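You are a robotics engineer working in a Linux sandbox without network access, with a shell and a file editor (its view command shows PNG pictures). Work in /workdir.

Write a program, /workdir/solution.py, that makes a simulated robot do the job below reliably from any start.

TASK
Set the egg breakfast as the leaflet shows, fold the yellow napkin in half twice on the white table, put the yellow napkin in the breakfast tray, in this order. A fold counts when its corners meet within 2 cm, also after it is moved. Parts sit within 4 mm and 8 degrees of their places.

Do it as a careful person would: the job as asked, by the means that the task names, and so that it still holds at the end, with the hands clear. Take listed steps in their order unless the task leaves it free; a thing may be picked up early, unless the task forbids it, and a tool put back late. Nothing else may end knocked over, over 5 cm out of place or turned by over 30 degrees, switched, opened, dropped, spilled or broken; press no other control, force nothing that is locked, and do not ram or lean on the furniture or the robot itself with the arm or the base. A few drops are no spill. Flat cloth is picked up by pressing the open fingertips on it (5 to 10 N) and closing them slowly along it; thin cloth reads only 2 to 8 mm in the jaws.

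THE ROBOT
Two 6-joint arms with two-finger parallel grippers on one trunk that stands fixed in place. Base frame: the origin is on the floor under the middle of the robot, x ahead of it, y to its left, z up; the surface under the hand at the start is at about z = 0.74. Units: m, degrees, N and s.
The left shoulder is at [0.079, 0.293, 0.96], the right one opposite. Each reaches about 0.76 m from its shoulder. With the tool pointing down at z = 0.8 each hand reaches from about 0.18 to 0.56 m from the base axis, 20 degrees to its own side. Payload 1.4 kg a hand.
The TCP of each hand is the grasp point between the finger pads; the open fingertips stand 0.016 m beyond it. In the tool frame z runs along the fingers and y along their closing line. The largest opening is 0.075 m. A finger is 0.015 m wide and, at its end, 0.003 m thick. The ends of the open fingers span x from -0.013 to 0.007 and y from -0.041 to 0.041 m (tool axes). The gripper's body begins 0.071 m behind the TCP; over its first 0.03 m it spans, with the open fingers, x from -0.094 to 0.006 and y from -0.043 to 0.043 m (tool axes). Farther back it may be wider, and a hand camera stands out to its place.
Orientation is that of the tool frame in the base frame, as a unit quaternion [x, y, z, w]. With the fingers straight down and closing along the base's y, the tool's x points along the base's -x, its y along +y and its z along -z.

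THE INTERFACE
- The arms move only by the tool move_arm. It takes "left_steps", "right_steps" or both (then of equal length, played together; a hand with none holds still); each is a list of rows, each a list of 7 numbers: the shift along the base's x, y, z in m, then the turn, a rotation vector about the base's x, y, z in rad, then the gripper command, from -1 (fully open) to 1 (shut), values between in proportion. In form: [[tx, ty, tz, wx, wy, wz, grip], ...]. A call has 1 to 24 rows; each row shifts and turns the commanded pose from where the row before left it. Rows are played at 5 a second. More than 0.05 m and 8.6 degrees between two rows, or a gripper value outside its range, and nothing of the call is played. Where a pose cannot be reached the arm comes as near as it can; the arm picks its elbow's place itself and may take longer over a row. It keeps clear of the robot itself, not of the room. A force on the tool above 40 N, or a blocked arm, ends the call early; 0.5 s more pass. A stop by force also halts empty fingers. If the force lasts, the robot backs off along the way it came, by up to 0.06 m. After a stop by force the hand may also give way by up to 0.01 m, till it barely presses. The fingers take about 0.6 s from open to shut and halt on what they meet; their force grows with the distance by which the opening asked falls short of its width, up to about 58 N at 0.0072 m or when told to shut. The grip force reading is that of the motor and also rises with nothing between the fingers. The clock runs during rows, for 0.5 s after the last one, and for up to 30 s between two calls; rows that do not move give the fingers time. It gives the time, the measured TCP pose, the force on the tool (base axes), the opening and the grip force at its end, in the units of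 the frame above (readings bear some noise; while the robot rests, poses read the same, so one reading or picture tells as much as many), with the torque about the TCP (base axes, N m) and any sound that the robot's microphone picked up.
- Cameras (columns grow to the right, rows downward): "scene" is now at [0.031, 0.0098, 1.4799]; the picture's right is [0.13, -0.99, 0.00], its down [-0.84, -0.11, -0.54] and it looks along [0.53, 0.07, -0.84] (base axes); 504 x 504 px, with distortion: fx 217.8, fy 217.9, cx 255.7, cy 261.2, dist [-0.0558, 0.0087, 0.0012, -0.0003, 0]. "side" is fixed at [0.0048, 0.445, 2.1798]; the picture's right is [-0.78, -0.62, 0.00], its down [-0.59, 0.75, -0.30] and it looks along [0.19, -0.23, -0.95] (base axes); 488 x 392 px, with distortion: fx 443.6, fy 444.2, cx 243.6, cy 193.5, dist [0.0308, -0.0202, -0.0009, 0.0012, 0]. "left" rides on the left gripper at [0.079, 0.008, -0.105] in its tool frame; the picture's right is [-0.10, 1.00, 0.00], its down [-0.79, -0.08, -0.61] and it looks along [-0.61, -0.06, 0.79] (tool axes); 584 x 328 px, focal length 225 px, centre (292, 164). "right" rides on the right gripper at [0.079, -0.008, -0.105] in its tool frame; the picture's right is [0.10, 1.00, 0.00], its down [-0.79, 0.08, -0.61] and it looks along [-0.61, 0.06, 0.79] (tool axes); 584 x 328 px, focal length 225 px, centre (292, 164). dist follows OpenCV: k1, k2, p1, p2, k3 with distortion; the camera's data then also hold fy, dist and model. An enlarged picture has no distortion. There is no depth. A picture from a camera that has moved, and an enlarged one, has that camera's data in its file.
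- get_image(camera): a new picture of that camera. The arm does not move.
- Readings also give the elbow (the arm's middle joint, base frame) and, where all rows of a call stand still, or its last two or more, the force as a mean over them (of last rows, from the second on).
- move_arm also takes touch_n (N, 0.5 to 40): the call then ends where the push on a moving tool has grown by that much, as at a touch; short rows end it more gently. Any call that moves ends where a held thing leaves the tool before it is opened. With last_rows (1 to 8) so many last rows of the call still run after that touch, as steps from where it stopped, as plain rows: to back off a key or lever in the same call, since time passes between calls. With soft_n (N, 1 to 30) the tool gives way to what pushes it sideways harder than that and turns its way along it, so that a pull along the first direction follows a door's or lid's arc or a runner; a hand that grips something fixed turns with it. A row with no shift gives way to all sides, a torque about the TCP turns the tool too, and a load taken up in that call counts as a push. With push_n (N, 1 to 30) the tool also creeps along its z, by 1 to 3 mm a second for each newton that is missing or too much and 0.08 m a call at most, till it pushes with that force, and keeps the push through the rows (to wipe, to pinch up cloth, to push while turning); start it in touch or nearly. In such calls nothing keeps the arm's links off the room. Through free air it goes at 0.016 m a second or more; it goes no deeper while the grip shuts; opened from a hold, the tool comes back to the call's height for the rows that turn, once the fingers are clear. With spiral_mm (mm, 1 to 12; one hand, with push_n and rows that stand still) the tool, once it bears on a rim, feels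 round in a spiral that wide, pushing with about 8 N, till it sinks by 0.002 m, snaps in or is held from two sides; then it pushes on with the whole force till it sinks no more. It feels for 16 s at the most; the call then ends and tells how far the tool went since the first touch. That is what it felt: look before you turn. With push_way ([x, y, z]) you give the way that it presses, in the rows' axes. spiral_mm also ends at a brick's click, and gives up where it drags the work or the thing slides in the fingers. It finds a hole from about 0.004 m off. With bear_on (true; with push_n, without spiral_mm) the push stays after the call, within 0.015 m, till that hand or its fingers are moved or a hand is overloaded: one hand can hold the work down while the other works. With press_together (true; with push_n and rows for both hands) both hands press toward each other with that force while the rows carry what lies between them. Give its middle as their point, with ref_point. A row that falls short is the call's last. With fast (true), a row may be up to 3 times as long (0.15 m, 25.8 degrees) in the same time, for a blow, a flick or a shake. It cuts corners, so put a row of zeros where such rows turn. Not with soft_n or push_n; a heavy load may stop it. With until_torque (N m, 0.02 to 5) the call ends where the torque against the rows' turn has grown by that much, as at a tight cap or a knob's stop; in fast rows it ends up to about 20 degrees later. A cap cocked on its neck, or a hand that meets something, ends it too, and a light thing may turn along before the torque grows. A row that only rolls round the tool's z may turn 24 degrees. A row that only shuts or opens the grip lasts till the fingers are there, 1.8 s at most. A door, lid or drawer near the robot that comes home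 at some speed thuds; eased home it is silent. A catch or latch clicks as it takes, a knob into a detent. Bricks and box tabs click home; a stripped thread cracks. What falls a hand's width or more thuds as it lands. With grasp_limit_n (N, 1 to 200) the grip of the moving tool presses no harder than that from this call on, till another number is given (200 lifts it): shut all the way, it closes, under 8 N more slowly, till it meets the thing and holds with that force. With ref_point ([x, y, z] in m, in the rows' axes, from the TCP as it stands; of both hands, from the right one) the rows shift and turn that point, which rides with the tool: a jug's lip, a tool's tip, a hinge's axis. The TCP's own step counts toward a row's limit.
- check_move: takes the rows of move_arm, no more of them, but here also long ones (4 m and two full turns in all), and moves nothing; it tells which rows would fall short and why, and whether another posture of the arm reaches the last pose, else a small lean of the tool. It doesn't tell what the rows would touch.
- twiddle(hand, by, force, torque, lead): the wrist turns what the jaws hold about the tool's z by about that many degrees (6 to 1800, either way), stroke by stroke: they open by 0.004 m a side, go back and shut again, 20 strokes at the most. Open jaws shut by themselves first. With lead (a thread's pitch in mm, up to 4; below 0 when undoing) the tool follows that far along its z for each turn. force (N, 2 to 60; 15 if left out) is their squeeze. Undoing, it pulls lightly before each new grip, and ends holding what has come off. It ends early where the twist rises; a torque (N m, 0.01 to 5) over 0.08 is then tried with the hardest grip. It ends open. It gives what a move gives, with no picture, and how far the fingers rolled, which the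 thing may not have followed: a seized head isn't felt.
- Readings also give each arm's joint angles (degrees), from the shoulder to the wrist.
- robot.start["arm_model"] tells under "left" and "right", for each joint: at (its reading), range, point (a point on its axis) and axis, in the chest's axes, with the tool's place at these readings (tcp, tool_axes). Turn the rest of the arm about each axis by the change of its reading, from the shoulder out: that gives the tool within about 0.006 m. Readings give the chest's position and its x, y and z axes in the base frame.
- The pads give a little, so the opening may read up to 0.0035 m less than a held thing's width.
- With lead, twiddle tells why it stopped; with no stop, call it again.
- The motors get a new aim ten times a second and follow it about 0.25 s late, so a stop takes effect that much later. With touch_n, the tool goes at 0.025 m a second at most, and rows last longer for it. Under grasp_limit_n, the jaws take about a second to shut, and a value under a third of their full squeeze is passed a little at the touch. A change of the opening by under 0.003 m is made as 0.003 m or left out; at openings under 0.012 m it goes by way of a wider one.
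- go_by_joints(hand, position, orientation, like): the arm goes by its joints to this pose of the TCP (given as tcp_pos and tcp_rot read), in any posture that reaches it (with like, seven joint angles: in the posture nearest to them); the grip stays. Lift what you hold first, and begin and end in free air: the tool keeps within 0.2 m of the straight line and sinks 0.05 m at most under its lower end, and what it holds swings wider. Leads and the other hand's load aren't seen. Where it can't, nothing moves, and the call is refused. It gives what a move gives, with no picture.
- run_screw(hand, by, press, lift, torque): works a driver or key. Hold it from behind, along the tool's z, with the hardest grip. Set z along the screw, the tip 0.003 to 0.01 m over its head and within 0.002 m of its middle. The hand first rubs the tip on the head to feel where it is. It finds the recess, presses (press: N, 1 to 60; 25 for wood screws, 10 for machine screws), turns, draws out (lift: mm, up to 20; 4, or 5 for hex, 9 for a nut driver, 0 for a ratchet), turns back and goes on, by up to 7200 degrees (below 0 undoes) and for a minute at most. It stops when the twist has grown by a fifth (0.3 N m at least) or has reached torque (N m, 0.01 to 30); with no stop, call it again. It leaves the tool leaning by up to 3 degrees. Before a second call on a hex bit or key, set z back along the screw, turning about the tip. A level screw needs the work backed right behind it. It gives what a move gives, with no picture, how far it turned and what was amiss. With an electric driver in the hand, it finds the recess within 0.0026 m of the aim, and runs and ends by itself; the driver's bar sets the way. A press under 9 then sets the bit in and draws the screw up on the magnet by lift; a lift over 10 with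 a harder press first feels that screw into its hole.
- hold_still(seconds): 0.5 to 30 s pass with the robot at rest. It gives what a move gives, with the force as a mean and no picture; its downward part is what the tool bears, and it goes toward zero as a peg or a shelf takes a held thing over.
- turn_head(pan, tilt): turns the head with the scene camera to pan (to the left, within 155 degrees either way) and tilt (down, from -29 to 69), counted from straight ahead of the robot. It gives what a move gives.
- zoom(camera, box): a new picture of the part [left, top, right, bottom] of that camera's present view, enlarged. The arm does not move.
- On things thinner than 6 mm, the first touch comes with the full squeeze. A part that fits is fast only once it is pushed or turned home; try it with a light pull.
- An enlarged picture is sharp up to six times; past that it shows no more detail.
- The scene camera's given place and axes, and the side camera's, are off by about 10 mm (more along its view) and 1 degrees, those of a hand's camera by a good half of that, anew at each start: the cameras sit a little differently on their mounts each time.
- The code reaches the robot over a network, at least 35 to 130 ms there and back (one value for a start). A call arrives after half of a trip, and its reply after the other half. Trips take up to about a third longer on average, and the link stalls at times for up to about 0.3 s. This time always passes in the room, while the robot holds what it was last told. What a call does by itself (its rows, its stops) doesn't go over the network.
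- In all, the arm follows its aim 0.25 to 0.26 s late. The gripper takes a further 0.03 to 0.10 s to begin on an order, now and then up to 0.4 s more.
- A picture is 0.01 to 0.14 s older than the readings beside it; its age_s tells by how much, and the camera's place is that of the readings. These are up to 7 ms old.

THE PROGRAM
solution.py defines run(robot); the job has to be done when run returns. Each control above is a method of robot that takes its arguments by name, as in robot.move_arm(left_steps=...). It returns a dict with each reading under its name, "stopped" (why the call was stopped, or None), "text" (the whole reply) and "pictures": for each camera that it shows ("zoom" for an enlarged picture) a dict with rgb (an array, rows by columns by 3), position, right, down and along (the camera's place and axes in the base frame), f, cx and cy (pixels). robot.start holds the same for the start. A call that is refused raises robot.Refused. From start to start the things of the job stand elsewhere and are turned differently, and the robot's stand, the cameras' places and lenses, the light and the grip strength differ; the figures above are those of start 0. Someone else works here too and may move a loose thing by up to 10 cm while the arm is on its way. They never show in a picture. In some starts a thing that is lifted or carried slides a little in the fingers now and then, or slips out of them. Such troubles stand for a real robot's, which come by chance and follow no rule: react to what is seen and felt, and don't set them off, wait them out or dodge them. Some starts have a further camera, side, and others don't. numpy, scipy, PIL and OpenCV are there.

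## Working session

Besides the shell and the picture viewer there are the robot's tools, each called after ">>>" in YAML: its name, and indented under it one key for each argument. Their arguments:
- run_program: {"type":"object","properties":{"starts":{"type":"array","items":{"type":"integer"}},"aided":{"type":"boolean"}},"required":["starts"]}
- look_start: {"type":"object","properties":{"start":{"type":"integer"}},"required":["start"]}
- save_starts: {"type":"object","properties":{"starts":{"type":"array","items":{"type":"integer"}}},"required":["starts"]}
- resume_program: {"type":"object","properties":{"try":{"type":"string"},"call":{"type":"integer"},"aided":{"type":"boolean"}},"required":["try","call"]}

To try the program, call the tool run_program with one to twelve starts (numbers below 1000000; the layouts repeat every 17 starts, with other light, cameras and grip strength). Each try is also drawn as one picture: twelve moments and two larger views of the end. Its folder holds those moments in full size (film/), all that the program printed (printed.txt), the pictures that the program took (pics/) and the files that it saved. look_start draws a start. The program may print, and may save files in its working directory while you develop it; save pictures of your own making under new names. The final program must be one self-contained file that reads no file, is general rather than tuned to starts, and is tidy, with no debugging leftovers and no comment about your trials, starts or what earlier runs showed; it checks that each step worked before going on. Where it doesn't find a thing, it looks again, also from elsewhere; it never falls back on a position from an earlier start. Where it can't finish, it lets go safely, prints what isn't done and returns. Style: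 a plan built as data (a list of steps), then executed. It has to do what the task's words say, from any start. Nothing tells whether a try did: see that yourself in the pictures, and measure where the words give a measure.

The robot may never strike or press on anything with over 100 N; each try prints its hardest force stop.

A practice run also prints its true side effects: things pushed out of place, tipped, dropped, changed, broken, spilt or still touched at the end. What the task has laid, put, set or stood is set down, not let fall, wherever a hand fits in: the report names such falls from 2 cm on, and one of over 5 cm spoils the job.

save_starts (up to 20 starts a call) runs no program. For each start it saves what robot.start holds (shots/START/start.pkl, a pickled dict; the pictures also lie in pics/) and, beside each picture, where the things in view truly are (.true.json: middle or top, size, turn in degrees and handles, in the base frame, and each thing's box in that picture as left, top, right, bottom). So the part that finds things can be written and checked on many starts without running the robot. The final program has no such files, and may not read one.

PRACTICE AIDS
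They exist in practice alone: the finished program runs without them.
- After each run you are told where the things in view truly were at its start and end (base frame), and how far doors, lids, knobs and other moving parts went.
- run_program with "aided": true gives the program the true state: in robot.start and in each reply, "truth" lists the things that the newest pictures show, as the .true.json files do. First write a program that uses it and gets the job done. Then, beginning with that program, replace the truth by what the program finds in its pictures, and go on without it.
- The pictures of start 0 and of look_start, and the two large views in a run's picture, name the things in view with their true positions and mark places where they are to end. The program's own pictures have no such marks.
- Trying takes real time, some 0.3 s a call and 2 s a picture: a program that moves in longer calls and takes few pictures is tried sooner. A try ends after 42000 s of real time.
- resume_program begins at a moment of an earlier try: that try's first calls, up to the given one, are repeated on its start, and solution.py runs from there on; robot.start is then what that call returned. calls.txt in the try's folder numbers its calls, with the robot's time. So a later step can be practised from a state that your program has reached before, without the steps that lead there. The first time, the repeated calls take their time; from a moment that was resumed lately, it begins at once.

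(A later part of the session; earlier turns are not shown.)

```bash
cd /workdir && ls && cat build.sh && wc -l src/*.py
```

```text
build.sh
lab
mont.py
pics
runs
shots
solution.py
src
start0
tmp
#!/bin/bash
cd /workdir
if [ -z "$1" ]; then cat src/p[0-9]*.py > solution.py; else cat src/p[0-9]*.py src/dev.py "$@" > solution.py; fi
python3 -c "import ast;ast.parse(open('solution.py').read())" && wc -l solution.py
    34 src/dev.py
    25 src/e1.py
    21 src/e10.py
    51 src/e11.py
    38 src/e12.py
    17 src/e13.py
    18 src/e14.py
    19 src/e15.py
    14 src/e16.py
    22 src/e2.py
    31 src/e3.py
    23 src/e4.py
    23 src/e5.py
    22 src/e6.py
    22 src/e7.py
    52 src/e8.py
    34 src/e9.py
    52 src/exp_base.py
    32 src/kin.py
    78 src/off.py
   118 src/p1_math.py
   159 src/p2_vision.py
   146 src/p3_shapes.py
   252 src/p4_robot.py
    97 src/p5_belief.py
    87 src/p7_cell.py
    78 src/vis0.py
   120 src/x_cloth.py
    88 src/x_cone.py
   105 src/x_face.py
    30 src/x_flap.py
  1908 total
```

```bash
cd /workdir && cat src/x_flap.py src/e16.py
```

```text
def flap_pose(I,out,R0,lean,opening):
    """inner fingertip at I; lean raises the outer finger"""
    R=rot(lean*DEG*np.cross(out,Z))@R0; s=np.sign(R0[:3,1]@out); tips=np.array([[x,y,16*MM] for y in (-s*opening/2,s*opening/2) for x in (-10*MM,6*MM)])
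    T=put(I,R,np.array([-2*MM,-s*opening/2,16*MM])); return shifted(T,(I[2]-apply(T,tips)[:,2].min())*Z)
def flap(c,a,E,out,ell,lean,force=5,shove=.006,first=-5,squeeze=.003,look=True):
    body=c.body; robot=body.robot; E=np.r_[E[:2],TABLE]; I=E-ell*out; gapo=.009; best=None
    for s in (1,-1):
      for tilt in range(-35,36,5):
        R0=rot(tilt*DEG*out)@pointing(heading(out)+s*np.pi/2); J=(tilt/10)**2
        for T,o in ((flap_pose(I+gapo*out,out,R0,first,ell),ell),(flap_pose(I+gapo*out+.05*Z,out,R0,first,ell),ell),(flap_pose(I,out,R0,lean,ell),ell),(flap_pose(I+.04*Z,out,R0,lean,0),.004)):
            J+=(max(0,6*DEG-a.margin(T))/(1.5*DEG))**2+(max(0,14*MM-a.guard(T))/(3*MM))**2+(max(0,8*MM-c.clearance(a,T,o,touching=True))/(2*MM))**2
        if best is None or J<best[0]: best=J,R0,tilt
    J,R0,tilt=best
    if J>16: robot.say('no stance',round(J)); return None
    at=lambda back,l,o,z=0:flap_pose(I+back*out+z*Z,out,R0,l,o)
    c.travel({a:at(gapo,first,ell,.05)},{a:ell}); low=at(gapo,first,ell,.018); body.move({a:a.line(low,.07)},rest=1); body.settle({a:low},1.*MM,2)
    T=at(gapo,first,ell); press(body,{a:shifted(T,getattr(a,'touch',0)*Z)},force); a.touch=a.pose[2,3]-T[2,3]; I=I+a.touch*Z; log=[st(a)]
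    def rows(steps,label):
        aims=[]
        for back,l,o in steps: a.push=-force*Z; aims.append(a.aim_at(at(back,l,o)))
        body.play({a:aims},{a:[o for _,_,o in steps]}); log.append(f'{label} {st(a)} {mm((a.pose[:3,3]-at(*steps[-1])[:3,3])@out):.0f}')
        if look: eyes(c,[a])
    rows([(b,first,ell) for b in np.linspace(gapo,-shove,5)[1:]],'shoved'); b=-shove; o=ell; steps=[]
    for k,l in enumerate(np.linspace(first,lean,2+int((lean-first)/4.5))[1:]):
        if k%2==0: o-=squeeze
        steps.append((b,l,o))
    rows(steps,'leant'); h=o/2; rows([(b,lean,p) for p in np.linspace(o,h,1+max(2,int(h/.0045)))[1:]],'half')
    aims=np.linspace(h,0,1+max(2,int(h/.006)))[1:]; look,keep=False,look; rows([(b,lean,p) for p in [*aims,0,0]],'shut')
    a.push=np.zeros(3); T=at(b,lean,0); body.move({a:[shifted(T,z*Z) for z in (.002,.006,.012,.02,.028,.03)]},free=False); eyes(c,[a],.04)
    robot.say('FLAP',f'ell {ell} lean {lean} tilt {tilt} J{J:.0f}',' | '.join(log),'gap',mm(a.gap)); return T
@recorded
def run(robot):
    n=[1,3,5,6,7,8,9,10,12,14,16,2].index(layout(robot)); c=prepare(robot,['left']); L,R=c.body.arms
    W=[(e,l) for e in (.045,.03,.06) for l in (25,12,36)]
    for k in range(4):
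        ell,lean=W[(n+4*k)%9]; K=corners(robot); e,f=unit(flatv(K[3]-K[2])),unit(flatv(K[1]-K[2]))
        E,out=[(K[3]-.018*e,-f) if n%2 else (K[3],unit(e-f)),(K[2]+.018*e,-f) if n%4<2 else (K[2],unit(-e-f)),((K[2]+K[3])/2,-f),(K[3]+.14*unit(flatv(K[0]-K[3])),e)][k]
        robot.say('site',k,'diag' if abs(out@f)>.3 and abs(out@e)>.3 else 'edge')
        try: T=flap(c,L,E,out,ell,lean)
        except Trouble as t:
            robot.say('trouble',t); L.push=np.zeros(3); T=None; c.body.move({L:L.line(shifted(L.pose,.05*Z))},free=False)
        if T is None: continue
        robot.say('   ',k3(robot),robot.truth['yellow napkin'][0].get('top_z'))
        U=shifted(T,.004*Z+.02*out); follow(c,{L:[U]},.05); c.body.grip(L,.025,2); follow(c,{L:[shifted(U,.05*Z+.01*out)]},.08); c.shots('after')
```

```bash
cd /workdir && ./build.sh src/x_cloth.py src/x_face.py src/x_cone.py src/x_flap.py src/e16.py
```

```text
1250 solution.py
```

>>> run_program:
  starts: [1,3,5,6,7,8,9,10,12,14,16,2]
  aided: true

```text
start 1: the program ran to its end; ended at 117 s after 80 calls; force stops 0; side effects: none; picture: runs/018_start1/film.png
truly, at the start (base frame, m): breakfast tray middle [0.444, -0.028, 0.751], turned -95.0 degrees; egg cup middle [0.431, -0.229, 0.765], turned -87.0 degrees; brown boiled egg middle [0.509, -0.293, 0.776], turned -87.0 degrees; egg cup middle [0.434, -0.297, 0.765], turned -87.0 degrees; white boiled egg middle [0.424, -0.413, 0.768], turned 34.0 degrees; salt shaker middle [0.58, -0.22, 0.772], turned -87.0 degrees; pepper shaker middle [0.584, -0.288, 0.772], turned -87.0 degrees; wooden egg spoon middle [0.353, -0.268, 0.756], turned -87.0 degrees; yellow napkin middle [0.444, 0.319, 0.742], its own corners [[0.623, 0.143, 0.74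], [0.624, 0.496, 0.74], [0.264, 0.493, 0.74], [0.263, 0.144, 0.74]], 100% lying open; white table top [0.596, -0.19, 0.74], turned 90.0 degrees; breakfast tray top [0.387, -0.024, 0.746], turned -95.0 degrees; egg cup tray middle [0.457, -0.261, 0.748], turned -87.0 degrees
truly, at the end (base frame, m): breakfast tray middle [0.444, -0.028, 0.751], turned -95.0 degrees; egg cup middle [0.431, -0.229, 0.765], turned -87.0 degrees; brown boiled egg middle [0.509, -0.293, 0.776], turned -87.0 degrees; egg cup middle [0.434, -0.297, 0.765], turned -87.0 degrees; white boiled egg middle [0.424, -0.413, 0.768], turned 34.0 degrees; salt shaker middle [0.58, -0.22, 0.772], turned -87.0 degrees; pepper shaker middle [0.584, -0.288, 0.772], turned -87.0 degrees; wooden egg spoon middle [0.353, -0.268, 0.756], turned -87.0 degrees; yellow napkin middle [0.449, 0.321, 0.741], its own corners [[0.62, 0.135, 0.74], [0.634, 0.494, 0.74], [0.277, 0.501, 0.74], [0.271, 0.151, 0.74]], 100% lying open; white table top [0.596, -0.19, 0.74], turned 90.0 degrees; breakfast tray top [0.387, -0.024, 0.746], turned -95.0 degrees; leaflet middle [0.786, -0.02, 0.873], turned -86.0 degrees; egg cup tray middle [0.457, -0.261, 0.748], turned -87.0 degrees

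start 3: the program ran to its end; ended at 113 s after 82 calls; force stops 0; side effects: none; picture: runs/018_start3/film.png
truly, at the start (base frame, m): breakfast tray middle [0.502, -0.083, 0.751], turned -82.0 degrees; egg cup middle [0.483, -0.276, 0.765], turned -90.0 degrees; brown boiled egg middle [0.47, -0.344, 0.772], turned -161.0 degrees; egg cup middle [0.489, -0.45, 0.761], turned -88.0 degrees; white boiled egg middle [0.558, -0.276, 0.776], turned -90.0 degrees; salt shaker middle [0.633, -0.276, 0.772], turned -90.0 degrees; pepper shaker middle [0.633, -0.344, 0.772], turned -90.0 degrees; wooden egg spoon middle [0.403, -0.311, 0.756], turned -90.0 degrees; yellow napkin middle [0.484, 0.279, 0.742], its own corners [[0.669, 0.109, 0.74], [0.657, 0.463, 0.74], [0.298, 0.447, 0.74], [0.309, 0.098, 0.74]], 100% lying open; white table top [0.646, -0.24, 0.74], turned 90.0 degrees; breakfast tray top [0.445, -0.091, 0.746], turned -82.0 degrees; egg cup tray middle [0.508, -0.31, 0.748], turned -90.0 degrees
truly, at the end (base frame, m): breakfast tray middle [0.502, -0.083, 0.751], turned -82.0 degrees; egg cup middle [0.483, -0.276, 0.765], turned -90.0 degrees; brown boiled egg middle [0.47, -0.344, 0.772], turned -161.0 degrees; egg cup middle [0.489, -0.45, 0.761], turned -88.0 degrees; white boiled egg middle [0.558, -0.276, 0.776], turned -90.0 degrees; salt shaker middle [0.633, -0.276, 0.772], turned -90.0 degrees; pepper shaker middle [0.633, -0.344, 0.772], turned -90.0 degrees; wooden egg spoon middle [0.403, -0.311, 0.756], turned -90.0 degrees; yellow napkin middle [0.483, 0.283, 0.741], its own corners [[0.665, 0.109, 0.74], [0.656, 0.467, 0.74], [0.303, 0.455, 0.74], [0.318, 0.103, 0.74]], 100% lying open; white table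 top [0.646, -0.24, 0.74], turned 90.0 degrees; breakfast tray top [0.445, -0.091, 0.746], turned -82.0 degrees; egg cup tray middle [0.508, -0.31, 0.748], turned -90.0 degrees

start 5: the program ran to its end; ended at 113 s after 79 calls; force stops 0; side effects: none; picture: runs/018_start5/film.png
truly, at the start (base frame, m): breakfast tray middle [0.479, -0.115, 0.751], turned -90.0 degrees; egg cup middle [0.425, -0.315, 0.765], turned -91.0 degrees; brown boiled egg middle [0.51, -0.504, 0.768], turned 26.0 degrees; egg cup middle [0.423, -0.383, 0.765], turned -91.0 degrees; white boiled egg middle [0.5, -0.317, 0.776], turned -91.0 degrees; salt shaker middle [0.575, -0.319, 0.772], turned -91.0 degrees; pepper shaker middle [0.573, -0.387, 0.772], turned -91.0 degrees; wooden egg spoon middle [0.344, -0.348, 0.756], turned -91.0 degrees; yellow napkin middle [0.443, 0.202, 0.742], its own corners [[0.612, 0.016, 0.74], [0.632, 0.369, 0.74], [0.273, 0.386, 0.74], [0.252, 0.038, 0.74]], 100% lying open; white table top [0.596, -0.29, 0.74], turned 90.0 degrees; breakfast tray top [0.421, -0.115, 0.746], turned -90.0 degrees; egg cup tray middle [0.449, -0.35, 0.748], turned -91.0 degrees
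truly, at the end (base frame, m): breakfast tray middle [0.479, -0.115, 0.751], turned -90.0 degrees; egg cup middle [0.425, -0.315, 0.765], turned -91.0 degrees; brown boiled egg middle [0.51, -0.504, 0.768], turned 26.0 degrees; egg cup middle [0.423, -0.383, 0.765], turned -91.0 degrees; white boiled egg middle [0.5, -0.317, 0.776], turned -91.0 degrees; salt shaker middle [0.575, -0.319, 0.772], turned -91.0 degrees; pepper shaker middle [0.573, -0.387, 0.772], turned -91.0 degrees; wooden egg spoon middle [0.344, -0.348, 0.756], turned -91.0 degrees; yellow napkin middle [0.445, 0.202, 0.743], its own corners [[0.603, 0.007, 0.74], [0.636, 0.365, 0.74], [0.277, 0.383, 0.74], [0.263, 0.056, 0.747]], 95% lying open; white table top [0.596, -0.29, 0.74], turned 90.0 degrees; breakfast tray top [0.421, -0.115, 0.746], turned -90.0 degrees; leaflet middle [0.79, -0.091, 0.873], turned -93.0 degrees; egg cup tray middle [0.449, -0.35, 0.748], turned -91.0 degrees

start 6: the program ran to its end; ended at 122 s after 84 calls; force stops 0; side effects: none; picture: runs/018_start6/film.png
truly, at the start (base frame, m): breakfast tray middle [0.467, -0.162, 0.751], turned -89.0 degrees; egg cup middle [0.482, -0.537, 0.761], turned -26.0 degrees; brown boiled egg middle [0.508, -0.444, 0.776], turned -90.0 degrees; egg cup middle [0.407, -0.39, 0.765], turned 98.0 degrees; white boiled egg middle [0.407, -0.529, 0.768], turned 108.0 degrees; salt shaker middle [0.583, -0.376, 0.772], turned -90.0 degrees; pepper shaker middle [0.583, -0.444, 0.772], turned -90.0 degrees; wooden egg spoon middle [0.353, -0.41, 0.756], turned -90.0 degrees; yellow napkin middle [0.442, 0.173, 0.742], its own corners [[0.633, 0.011, 0.74], [0.608, 0.363, 0.74], [0.25, 0.334,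 0.74], [0.274, -0.014, 0.74]], 100% lying open; white table top [0.596, -0.34, 0.74], turned 90.0 degrees; breakfast tray top [0.409, -0.162, 0.746], turned -89.0 degrees; egg cup tray middle [0.458, -0.41, 0.748], turned -90.0 degrees
truly, at the end (base frame, m): breakfast tray middle [0.467, -0.162, 0.751], turned -89.0 degrees; egg cup middle [0.482, -0.537, 0.761], turned -26.0 degrees; brown boiled egg middle [0.508, -0.444, 0.776], turned -90.0 degrees; egg cup middle [0.407, -0.39, 0.765], turned 98.0 degrees; white boiled egg middle [0.407, -0.529, 0.768], turned 108.0 degrees; salt shaker middle [0.583, -0.376, 0.772], turned -90.0 degrees; pepper shaker middle [0.583, -0.444, 0.772], turned -90.0 degrees; wooden egg spoon middle [0.353, -0.41, 0.756], turned -90.0 degrees; yellow napkin middle [0.445, 0.175, 0.741], its own corners [[0.632, 0.005, 0.74], [0.614, 0.363, 0.74], [0.258, 0.337, 0.74], [0.284, -0.008, 0.74]], 100% lying open; white table top [0.596, -0.34, 0.74], turned 90.0 degrees; breakfast tray top [0.409, -0.162, 0.746], turned -89.0 degrees; leaflet middle [0.786, -0.091, 0.873], turned -91.0 degrees; egg cup tray middle [0.458, -0.41, 0.748], turned -90.0 degrees

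start 7: the program ran to its end; ended at 104 s after 78 calls; force stops 0; side effects: none; picture: runs/018_start7/film.png
truly, at the start (base frame, m): breakfast tray middle [0.455, -0.119, 0.751], turned -85.0 degrees; egg cup middle [0.497, -0.467, 0.761], turned 11.0 degrees; brown boiled egg middle [0.508, -0.394, 0.776], turned -90.0 degrees; egg cup middle [0.425, -0.366, 0.765], turned 97.0 degrees; white boiled egg middle [0.508, -0.326, 0.776], turned -90.0 degrees; salt shaker middle [0.583, -0.326, 0.772], turned -90.0 degrees; pepper shaker middle [0.583, -0.394, 0.772], turned -90.0 degrees; wooden egg spoon middle [0.353, -0.361, 0.756], turned -90.0 degrees; yellow napkin middle [0.462, 0.224, 0.742], its own corners [[0.63, 0.038, 0.74], [0.651, 0.391, 0.74], [0.292, 0.408, 0.74], [0.271, 0.06, 0.74]], 100% lying open; white table top [0.596, -0.29, 0.74], turned 90.0 degrees; breakfast tray top [0.398, -0.124, 0.746], turned -85.0 degrees; egg cup tray middle [0.458, -0.36, 0.748], turned -90.0 degrees
truly, at the end (base frame, m): breakfast tray middle [0.455, -0.119, 0.751], turned -85.0 degrees; egg cup middle [0.497, -0.467, 0.761], turned 11.0 degrees; brown boiled egg middle [0.508, -0.394, 0.776], turned -90.0 degrees; egg cup middle [0.425, -0.366, 0.765], turned 97.0 degrees; white boiled egg middle [0.508, -0.326, 0.776], turned -90.0 degrees; salt shaker middle [0.583, -0.326, 0.772], turned -90.0 degrees; pepper shaker middle [0.583, -0.394, 0.772], turned -90.0 degrees; wooden egg spoon middle [0.353, -0.361, 0.756], turned -90.0 degrees; yellow napkin middle [0.467, 0.226, 0.741], its own corners [[0.63, 0.032, 0.74], [0.661, 0.389, 0.74], [0.307, 0.418, 0.74], [0.277, 0.066, 0.74]], 100% lying open; white table top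 [0.596, -0.29, 0.74], turned 90.0 degrees; breakfast tray top [0.398, -0.124, 0.746], turned -85.0 degrees; leaflet middle [0.763, -0.124, 0.873], turned -93.0 degrees

start 8: the program ran to its end; ended at 124 s after 83 calls; force stops 0; side effects: none; picture: runs/018_start8/film.png
truly, at the start (base frame, m): breakfast tray middle [0.491, -0.028, 0.751], turned -93.0 degrees; egg cup middle [0.416, -0.246, 0.765], turned -81.0 degrees; brown boiled egg middle [0.512, -0.378, 0.763], turned 29.0 degrees; egg cup middle [0.426, -0.313, 0.765], turned -81.0 degrees; white boiled egg middle [0.49, -0.234, 0.776], turned -81.0 degrees; salt shaker middle [0.564, -0.223, 0.772], turned -81.0 degrees; pepper shaker middle [0.574, -0.29, 0.772], turned -81.0 degrees; wooden egg spoon middle [0.342, -0.292, 0.756], turned -81.0 degrees; yellow napkin middle [0.48, 0.325, 0.742], its own corners [[0.667, 0.157, 0.74], [0.651, 0.511, 0.74], [0.292, 0.491, 0.74], [0.307, 0.142, 0.74]], 100% lying open; white table top [0.596, -0.19, 0.74], turned 90.0 degrees; breakfast tray top [0.434, -0.024, 0.746], turned -93.0 degrees; egg cup tray middle [0.445, -0.276, 0.748], turned -81.0 degrees
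truly, at the end (base frame, m): breakfast tray middle [0.491, -0.028, 0.751], turned -93.0 degrees; egg cup middle [0.416, -0.246, 0.765], turned -81.0 degrees; brown boiled egg middle [0.512, -0.378, 0.763], turned 29.0 degrees; egg cup middle [0.426, -0.313, 0.765], turned -81.0 degrees; white boiled egg middle [0.49, -0.234, 0.776], turned -81.0 degrees; salt shaker middle [0.564, -0.223, 0.772], turned -81.0 degrees; pepper shaker middle [0.574, -0.29, 0.772], turned -81.0 degrees; wooden egg spoon middle [0.342, -0.292, 0.756], turned -81.0 degrees; yellow napkin middle [0.479, 0.323, 0.741], its own corners [[0.66, 0.147, 0.74], [0.655, 0.505, 0.74], [0.296, 0.497, 0.74], [0.304, 0.144, 0.74]], 100% lying open; white table top [0.596, -0.19, 0.74], turned 90.0 degrees; breakfast tray top [0.434, -0.024, 0.746], turned -93.0 degrees; leaflet middle [0.807, -0.002, 0.873], turned -88.0 degrees

start 9: the program ran to its end; ended at 108 s after 79 calls; force stops 0; side effects: none; picture: runs/018_start9/film.png
truly, at the start (base frame, m): breakfast tray middle [0.526, -0.123, 0.751], turned -92.0 degrees; egg cup middle [0.513, -0.317, 0.765], turned -172.0 degrees; brown boiled egg middle [0.451, -0.481, 0.768], turned -64.0 degrees; egg cup middle [0.496, -0.393, 0.765], turned -89.0 degrees; white boiled egg middle [0.549, -0.484, 0.768], turned -4.0 degrees; salt shaker middle [0.645, -0.323, 0.772], turned -89.0 degrees; pepper shaker middle [0.646, -0.391, 0.772], turned -89.0 degrees; wooden egg spoon middle [0.416, -0.36, 0.756], turned -89.0 degrees; yellow napkin middle [0.529, 0.217, 0.742], its own corners [[0.695, 0.029, 0.74], [0.72, 0.382, 0.74], [0.361, 0.403, 0.74], [0.336, 0.055, 0.74]], 100% lying open; white table top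 [0.646, -0.29, 0.74], turned 90.0 degrees; breakfast tray top [0.469, -0.121, 0.746], turned -92.0 degrees; egg cup tray middle [0.521, -0.359, 0.748], turned -89.0 degrees
truly, at the end (base frame, m): breakfast tray middle [0.526, -0.123, 0.751], turned -92.0 degrees; egg cup middle [0.513, -0.317, 0.765], turned -172.0 degrees; brown boiled egg middle [0.451, -0.481, 0.768], turned -64.0 degrees; egg cup middle [0.496, -0.393, 0.765], turned -89.0 degrees; white boiled egg middle [0.549, -0.484, 0.768], turned -4.0 degrees; salt shaker middle [0.645, -0.323, 0.772], turned -89.0 degrees; pepper shaker middle [0.646, -0.391, 0.772], turned -89.0 degrees; wooden egg spoon middle [0.416, -0.36, 0.756], turned -89.0 degrees; yellow napkin middle [0.532, 0.221, 0.741], its own corners [[0.695, 0.028, 0.74], [0.723, 0.386, 0.74], [0.365, 0.405, 0.74], [0.346, 0.058, 0.74]], 100% lying open; white table top [0.646, -0.29, 0.74], turned 90.0 degrees; breakfast tray top [0.469, -0.121, 0.746], turned -92.0 degrees; egg cup tray middle [0.521, -0.359, 0.748], turned -89.0 degrees; leaflet middle [0.861, -0.171, 0.873], turned -93.0 degrees

start 10: the program ran to its end; ended at 126 s after 84 calls; force stops 0; side effects: none; picture: runs/018_start10/film.png
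truly, at the start (base frame, m): breakfast tray middle [0.525, -0.217, 0.751], turned -93.0 degrees; egg cup middle [0.482, -0.416, 0.765], turned -89.0 degrees; brown boiled egg middle [0.56, -0.586, 0.768], turned 35.0 degrees; egg cup middle [0.452, -0.602, 0.761], turned 121.0 degrees; white boiled egg middle [0.512, -0.474, 0.772], turned -4.0 degrees; salt shaker middle [0.632, -0.412, 0.772], turned -89.0 degrees; pepper shaker middle [0.634, -0.48, 0.772], turned -89.0 degrees; wooden egg spoon middle [0.403, -0.453, 0.756], turned -89.0 degrees; yellow napkin middle [0.523, 0.124, 0.742], its own corners [[0.702, -0.053, 0.74], [0.703, 0.3, 0.74], [0.343, 0.298, 0.74], [0.342, -0.052, 0.74]], 100% lying open; white table top [0.646, -0.39, 0.74], turned 90.0 degrees; breakfast tray top [0.467, -0.214, 0.746], turned -93.0 degrees; egg cup tray middle [0.508, -0.449, 0.748], turned -89.0 degrees
truly, at the end (base frame, m): breakfast tray middle [0.525, -0.217, 0.751], turned -93.0 degrees; egg cup middle [0.482, -0.416, 0.765], turned -89.0 degrees; brown boiled egg middle [0.56, -0.586, 0.768], turned 35.0 degrees; egg cup middle [0.452, -0.602, 0.761], turned 121.0 degrees; white boiled egg middle [0.512, -0.474, 0.772], turned -4.0 degrees; salt shaker middle [0.632, -0.412, 0.772], turned -89.0 degrees; pepper shaker middle [0.634, -0.48, 0.772], turned -89.0 degrees; wooden egg spoon middle [0.403, -0.453, 0.756], turned -89.0 degrees; yellow napkin middle [0.525, 0.125, 0.741], its own corners [[0.702, -0.055, 0.74], [0.704, 0.303, 0.74], [0.352, 0.295, 0.74], [0.354, -0.053, 0.74]], 100% lying open; white table top [0.646, -0.39, 0.74], turned 90.0 degrees; breakfast tray top [0.467, -0.214, 0.746], turned -93.0 degrees; egg cup tray middle [0.508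, -0.449, 0.748], turned -89.0 degrees; leaflet middle [0.853, -0.271, 0.873], turned -85.0 degrees

start 12: the program ran to its end; ended at 112 s after 81 calls; force stops 0; side effects: none; picture: runs/018_start12/film.png
truly, at the start (base frame, m): breakfast tray middle [0.461, -0.113, 0.751], turned -94.0 degrees; egg cup middle [0.422, -0.314, 0.765], turned 1.0 degrees; brown boiled egg middle [0.509, -0.395, 0.776], turned -91.0 degrees; egg cup middle [0.437, -0.496, 0.761], turned 83.0 degrees; white boiled egg middle [0.441, -0.387, 0.772], turned 91.0 degrees; salt shaker middle [0.585, -0.328, 0.772], turned -91.0 degrees; pepper shaker middle [0.584, -0.396, 0.772], turned -91.0 degrees; wooden egg spoon middle [0.355, -0.359, 0.756], turned -91.0 degrees; yellow napkin middle [0.441, 0.207, 0.742], its own corners [[0.632, 0.044, 0.74], [0.607, 0.397, 0.74], [0.249, 0.368, 0.74], [0.273, 0.019, 0.74]], 100% lying open; white table top [0.596, -0.29, 0.74], turned 90.0 degrees; breakfast tray top [0.404, -0.11, 0.746], turned -94.0 degrees; egg cup tray middle [0.46, -0.36, 0.748], turned -91.0 degrees
truly, at the end (base frame, m): breakfast tray middle [0.461, -0.113, 0.751], turned -94.0 degrees; egg cup middle [0.422, -0.314, 0.765], turned 1.0 degrees; brown boiled egg middle [0.509, -0.395, 0.776], turned -91.0 degrees; egg cup middle [0.437, -0.496, 0.761], turned 83.0 degrees; white boiled egg middle [0.441, -0.387, 0.772], turned 91.0 degrees; salt shaker middle [0.585, -0.328, 0.772], turned -91.0 degrees; pepper shaker middle [0.584, -0.396, 0.772], turned -91.0 degrees; wooden egg spoon middle [0.355, -0.359, 0.756], turned -91.0 degrees; yellow napkin middle [0.448, 0.214, 0.741], its own corners [[0.635, 0.045, 0.74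], [0.616, 0.402, 0.74], [0.258, 0.377, 0.74], [0.282, 0.03, 0.74]], 100% lying open; white table top [0.596, -0.29, 0.74], turned 90.0 degrees; breakfast tray top [0.404, -0.109, 0.746], turned -94.0 degrees; egg cup tray middle [0.46, -0.36, 0.748], turned -91.0 degrees; leaflet middle [0.805, -0.165, 0.873], turned -92.0 degrees

start 14: the program ran to its end; ended at 116 s after 81 calls; force stops 0; side effects: none; picture: runs/018_start14/film.png
truly, at the start (base frame, m): breakfast tray middle [0.477, -0.071, 0.751], turned 92.0 degrees; egg cup middle [0.405, -0.352, 0.765], turned 90.0 degrees; brown boiled egg middle [0.398, -0.307, 0.765], turned 53.0 degrees; egg cup middle [0.5, -0.441, 0.761], turned 12.0 degrees; white boiled egg middle [0.428, -0.456, 0.768], turned -26.0 degrees; salt shaker middle [0.583, -0.276, 0.772], turned -90.0 degrees; pepper shaker middle [0.583, -0.344, 0.772], turned -90.0 degrees; wooden egg spoon middle [0.353, -0.311, 0.756], turned -90.0 degrees; yellow napkin middle [0.471, 0.249, 0.742], its own corners [[0.65, 0.073, 0.74], [0.651, 0.426, 0.74], [0.29, 0.423, 0.74], [0.29, 0.074, 0.74]], 100% lying open; white table top [0.596, -0.24, 0.74], turned 90.0 degrees; breakfast tray top [0.535, -0.069, 0.746], turned 92.0 degrees; egg cup tray middle [0.458, -0.31, 0.748], turned -90.0 degrees
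truly, at the end (base frame, m): breakfast tray middle [0.477, -0.071, 0.751], turned 92.0 degrees; egg cup middle [0.405, -0.352, 0.765], turned 90.0 degrees; brown boiled egg middle [0.398, -0.307, 0.765], turned 53.0 degrees; egg cup middle [0.5, -0.441, 0.761], turned 12.0 degrees; white boiled egg middle [0.428, -0.456, 0.768], turned -26.0 degrees; salt shaker middle [0.583, -0.276, 0.772], turned -90.0 degrees; pepper shaker middle [0.583, -0.344, 0.772], turned -90.0 degrees; wooden egg spoon middle [0.353, -0.311, 0.756], turned -90.0 degrees; yellow napkin middle [0.483, 0.251, 0.741], its own corners [[0.664, 0.076, 0.74], [0.658, 0.433, 0.74], [0.307, 0.421, 0.74], [0.308, 0.073, 0.74]], 99% lying open; white table top [0.596, -0.24, 0.74], turned 90.0 degrees; breakfast tray top [0.535, -0.069, 0.746], turned 92.0 degrees; leaflet middle [0.804, 0.001, 0.873], turned -95.0 degrees; egg cup tray middle [0.458, -0.31, 0.748], turned -90.0 degrees

start 16: the program ran to its end; ended at 115 s after 82 calls; force stops 0; side effects: none; picture: runs/018_start16/film.png
truly, at the start (base frame, m): breakfast tray middle [0.495, -0.242, 0.751], turned -92.0 degrees; egg cup middle [0.439, -0.506, 0.765], turned 89.0 degrees; brown boiled egg middle [0.508, -0.494, 0.776], turned -90.0 degrees; egg cup middle [0.478, -0.614, 0.761], turned 131.0 degrees; white boiled egg middle [0.508, -0.426, 0.776], turned -90.0 degrees; salt shaker middle [0.583, -0.426, 0.772], turned -90.0 degrees; pepper shaker middle [0.583, -0.494, 0.772], turned -90.0 degrees; wooden egg spoon middle [0.353, -0.461, 0.756], turned -90.0 degrees; yellow napkin middle [0.473, 0.112, 0.742], its own corners [[0.623, -0.089, 0.74], [0.678, 0.26, 0.74], [0.321, 0.312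, 0.74], [0.267, -0.033, 0.74]], 100% lying open; white table top [0.596, -0.39, 0.74], turned 90.0 degrees; breakfast tray top [0.437, -0.24, 0.746], turned -92.0 degrees; egg cup tray middle [0.458, -0.46, 0.748], turned -90.0 degrees
truly, at the end (base frame, m): breakfast tray middle [0.495, -0.242, 0.751], turned -92.0 degrees; egg cup middle [0.439, -0.506, 0.765], turned 89.0 degrees; brown boiled egg middle [0.508, -0.494, 0.776], turned -90.0 degrees; egg cup middle [0.478, -0.614, 0.761], turned 131.0 degrees; white boiled egg middle [0.508, -0.426, 0.776], turned -90.0 degrees; salt shaker middle [0.583, -0.426, 0.772], turned -90.0 degrees; pepper shaker middle [0.583, -0.494, 0.772], turned -90.0 degrees; wooden egg spoon middle [0.353, -0.461, 0.756], turned -90.0 degrees; yellow napkin middle [0.473, 0.115, 0.742], its own corners [[0.618, -0.091, 0.74], [0.678, 0.263, 0.74], [0.332, 0.307, 0.74], [0.286, -0.02, 0.751]], 99% lying open; white table top [0.596, -0.39, 0.74], turned 90.0 degrees; breakfast tray top [0.437, -0.24, 0.746], turned -92.0 degrees; leaflet middle [0.807, -0.169, 0.873], turned -88.0 degrees; egg cup tray middle [0.458, -0.46, 0.748], turned -90.0 degrees

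start 2: the program ran to its end; ended at 96 s after 66 calls; force stops 0; side effects: none; picture: runs/018_start2/film.png
truly, at the start (base frame, m): breakfast tray middle [0.522, -0.155, 0.751], turned -84.0 degrees; egg cup middle [0.528, -0.554, 0.761], turned 168.0 degrees; brown boiled egg middle [0.538, -0.445, 0.776], turned -94.0 degrees; egg cup middle [0.465, -0.41, 0.765], turned 130.0 degrees; white boiled egg middle [0.542, -0.377, 0.776], turned -94.0 degrees; salt shaker middle [0.617, -0.382, 0.772], turned -94.0 degrees; pepper shaker middle [0.613, -0.45, 0.772], turned -94.0 degrees; wooden egg spoon middle [0.385, -0.401, 0.756], turned -94.0 degrees; yellow napkin middle [0.515, 0.129, 0.742], its own corners [[0.693, -0.049, 0.74], [0.696, 0.305, 0.74], [0.336, 0.304, 0.74], [0.333, -0.045, 0.74]], 100% lying open; white table top [0.646, -0.34, 0.74], turned 90.0 degrees; breakfast tray top [0.465, -0.162, 0.746], turned -84.0 degrees; egg cup tray middle [0.49, -0.407, 0.748], turned -94.0 degrees
truly, at the end (base frame, m): breakfast tray middle [0.522, -0.155, 0.751], turned -84.0 degrees; egg cup middle [0.528, -0.554, 0.761], turned 168.0 degrees; brown boiled egg middle [0.538, -0.445, 0.776], turned -94.0 degrees; egg cup middle [0.465, -0.41, 0.765], turned 130.0 degrees; white boiled egg middle [0.542, -0.377, 0.776], turned -94.0 degrees; salt shaker middle [0.617, -0.382, 0.772], turned -94.0 degrees; pepper shaker middle [0.613, -0.45, 0.772], turned -94.0 degrees; wooden egg spoon middle [0.385, -0.401, 0.756], turned -94.0 degrees; yellow napkin middle [0.518, 0.127, 0.742], its own corners [[0.693, -0.049, 0.74], [0.701, 0.299, 0.74], [0.345, 0.3, 0.74], [0.345, -0.045, 0.74]], 98% lying open; white table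 top [0.646, -0.34, 0.74], turned 90.0 degrees; breakfast tray top [0.465, -0.162, 0.746], turned -84.0 degrees
```

```bash
cd /workdir; for s in 1 3 5 6 7 8 9 10 12 14 16 2; do echo "== $s"; grep -E "^.{0,8}(site|FLAP|no stance|trouble)" runs/018_start$s/log.txt | sed -E 's/ \| .* gap/ gap/' | cut -c1-110 | paste - - ; done
```

```text
== 1
== 3
== 5
== 6
== 7
== 8
== 9
== 10
== 12
== 14
== 16
== 2
```

```bash
cd /workdir && cat runs/018_start5/log.txt | cut -c1-330
```

```text
[10 t=20 r=80] site 0 diag
[22 t=36 r=237] FLAP ell 0.045 lean 36 tilt 0 J0 z24.0 F11.4 g44.8 | shoved z24.1 F1.2 g45.1 6 | leant z28.8 F6.7 g29.2 0 | half z24.5 F6.6 g14.8 -1 | shut z20.1 F5.6 g0.0 -0 gap 0.0
[22 t=36 r=237]     [[612, 15, 0], [633, 370, 0], [273, 386, 0], [263, 41, 0]] 0.757
[26 t=40 r=275]     after [[612, 15, 0], [633, 370, 0], [273, 387, 0], [263, 41, 0]]  0.757
[26 t=40 r=275] site 1 diag
[40 t=60 r=429] FLAP ell 0.06 lean 25 tilt 0 J0 z21.2 F4.2 g59.6 | shoved z19.3 F6.6 g59.9 15 | leant z29.6 F7.7 g47.0 2 | half z25.0 F8.8 g23.3 2 | shut z19.4 F7.9 g0.0 5 gap 0.0
[40 t=60 r=429]     [[612, 6, 0], [640, 364, 0], [282, 384, 0], [264, 42, 0]] 0.758
[44 t=65 r=469]     after [[612, 6, 0], [640, 364, 0], [283, 384, 0], [264, 42, 0]]  0.758
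[44 t=65 r=469] site 2 edge
[57 t=84 r=648] FLAP ell 0.045 lean 12 tilt 0 J0 z20.7 F8.6 g44.8 | shoved z19.5 F7.0 g44.8 15 | leant z24.9 F7.2 g38.5 3 | half z22.7 F7.2 g18.9 5 | shut z21.0 F7.3 g1.5 7 gap 1.5
[57 t=84 r=648]     [[612, 6, 0], [640, 364, 0], [283, 379, 10], [269, 61, 7]] 0.78
[61 t=88 r=710]     after [[607, 7, 0], [636, 365, 0], [278, 383, 5], [261, 53, 7]]  0.767
[61 t=88 r=710] site 3 edge
[75 t=108 r=865] FLAP ell 0.03 lean 36 tilt 0 J0 z23.2 F8.5 g29.2 | shoved z22.9 F4.7 g29.6 14 | leant z22.7 F6.1 g14.4 3 | half z20.7 F6.2 g7.4 3 | shut z17.7 F5.8 g0.0 3 gap 0.0
[75 t=108 r=865]     [[603, 7, 0], [636, 365, 0], [277, 383, 0], [263, 56, 7]] 0.767
[79 t=113 r=903]     after [[603, 7, 0], [636, 365, 0], [277, 383, 0], [263, 56, 7]]  0.767
```

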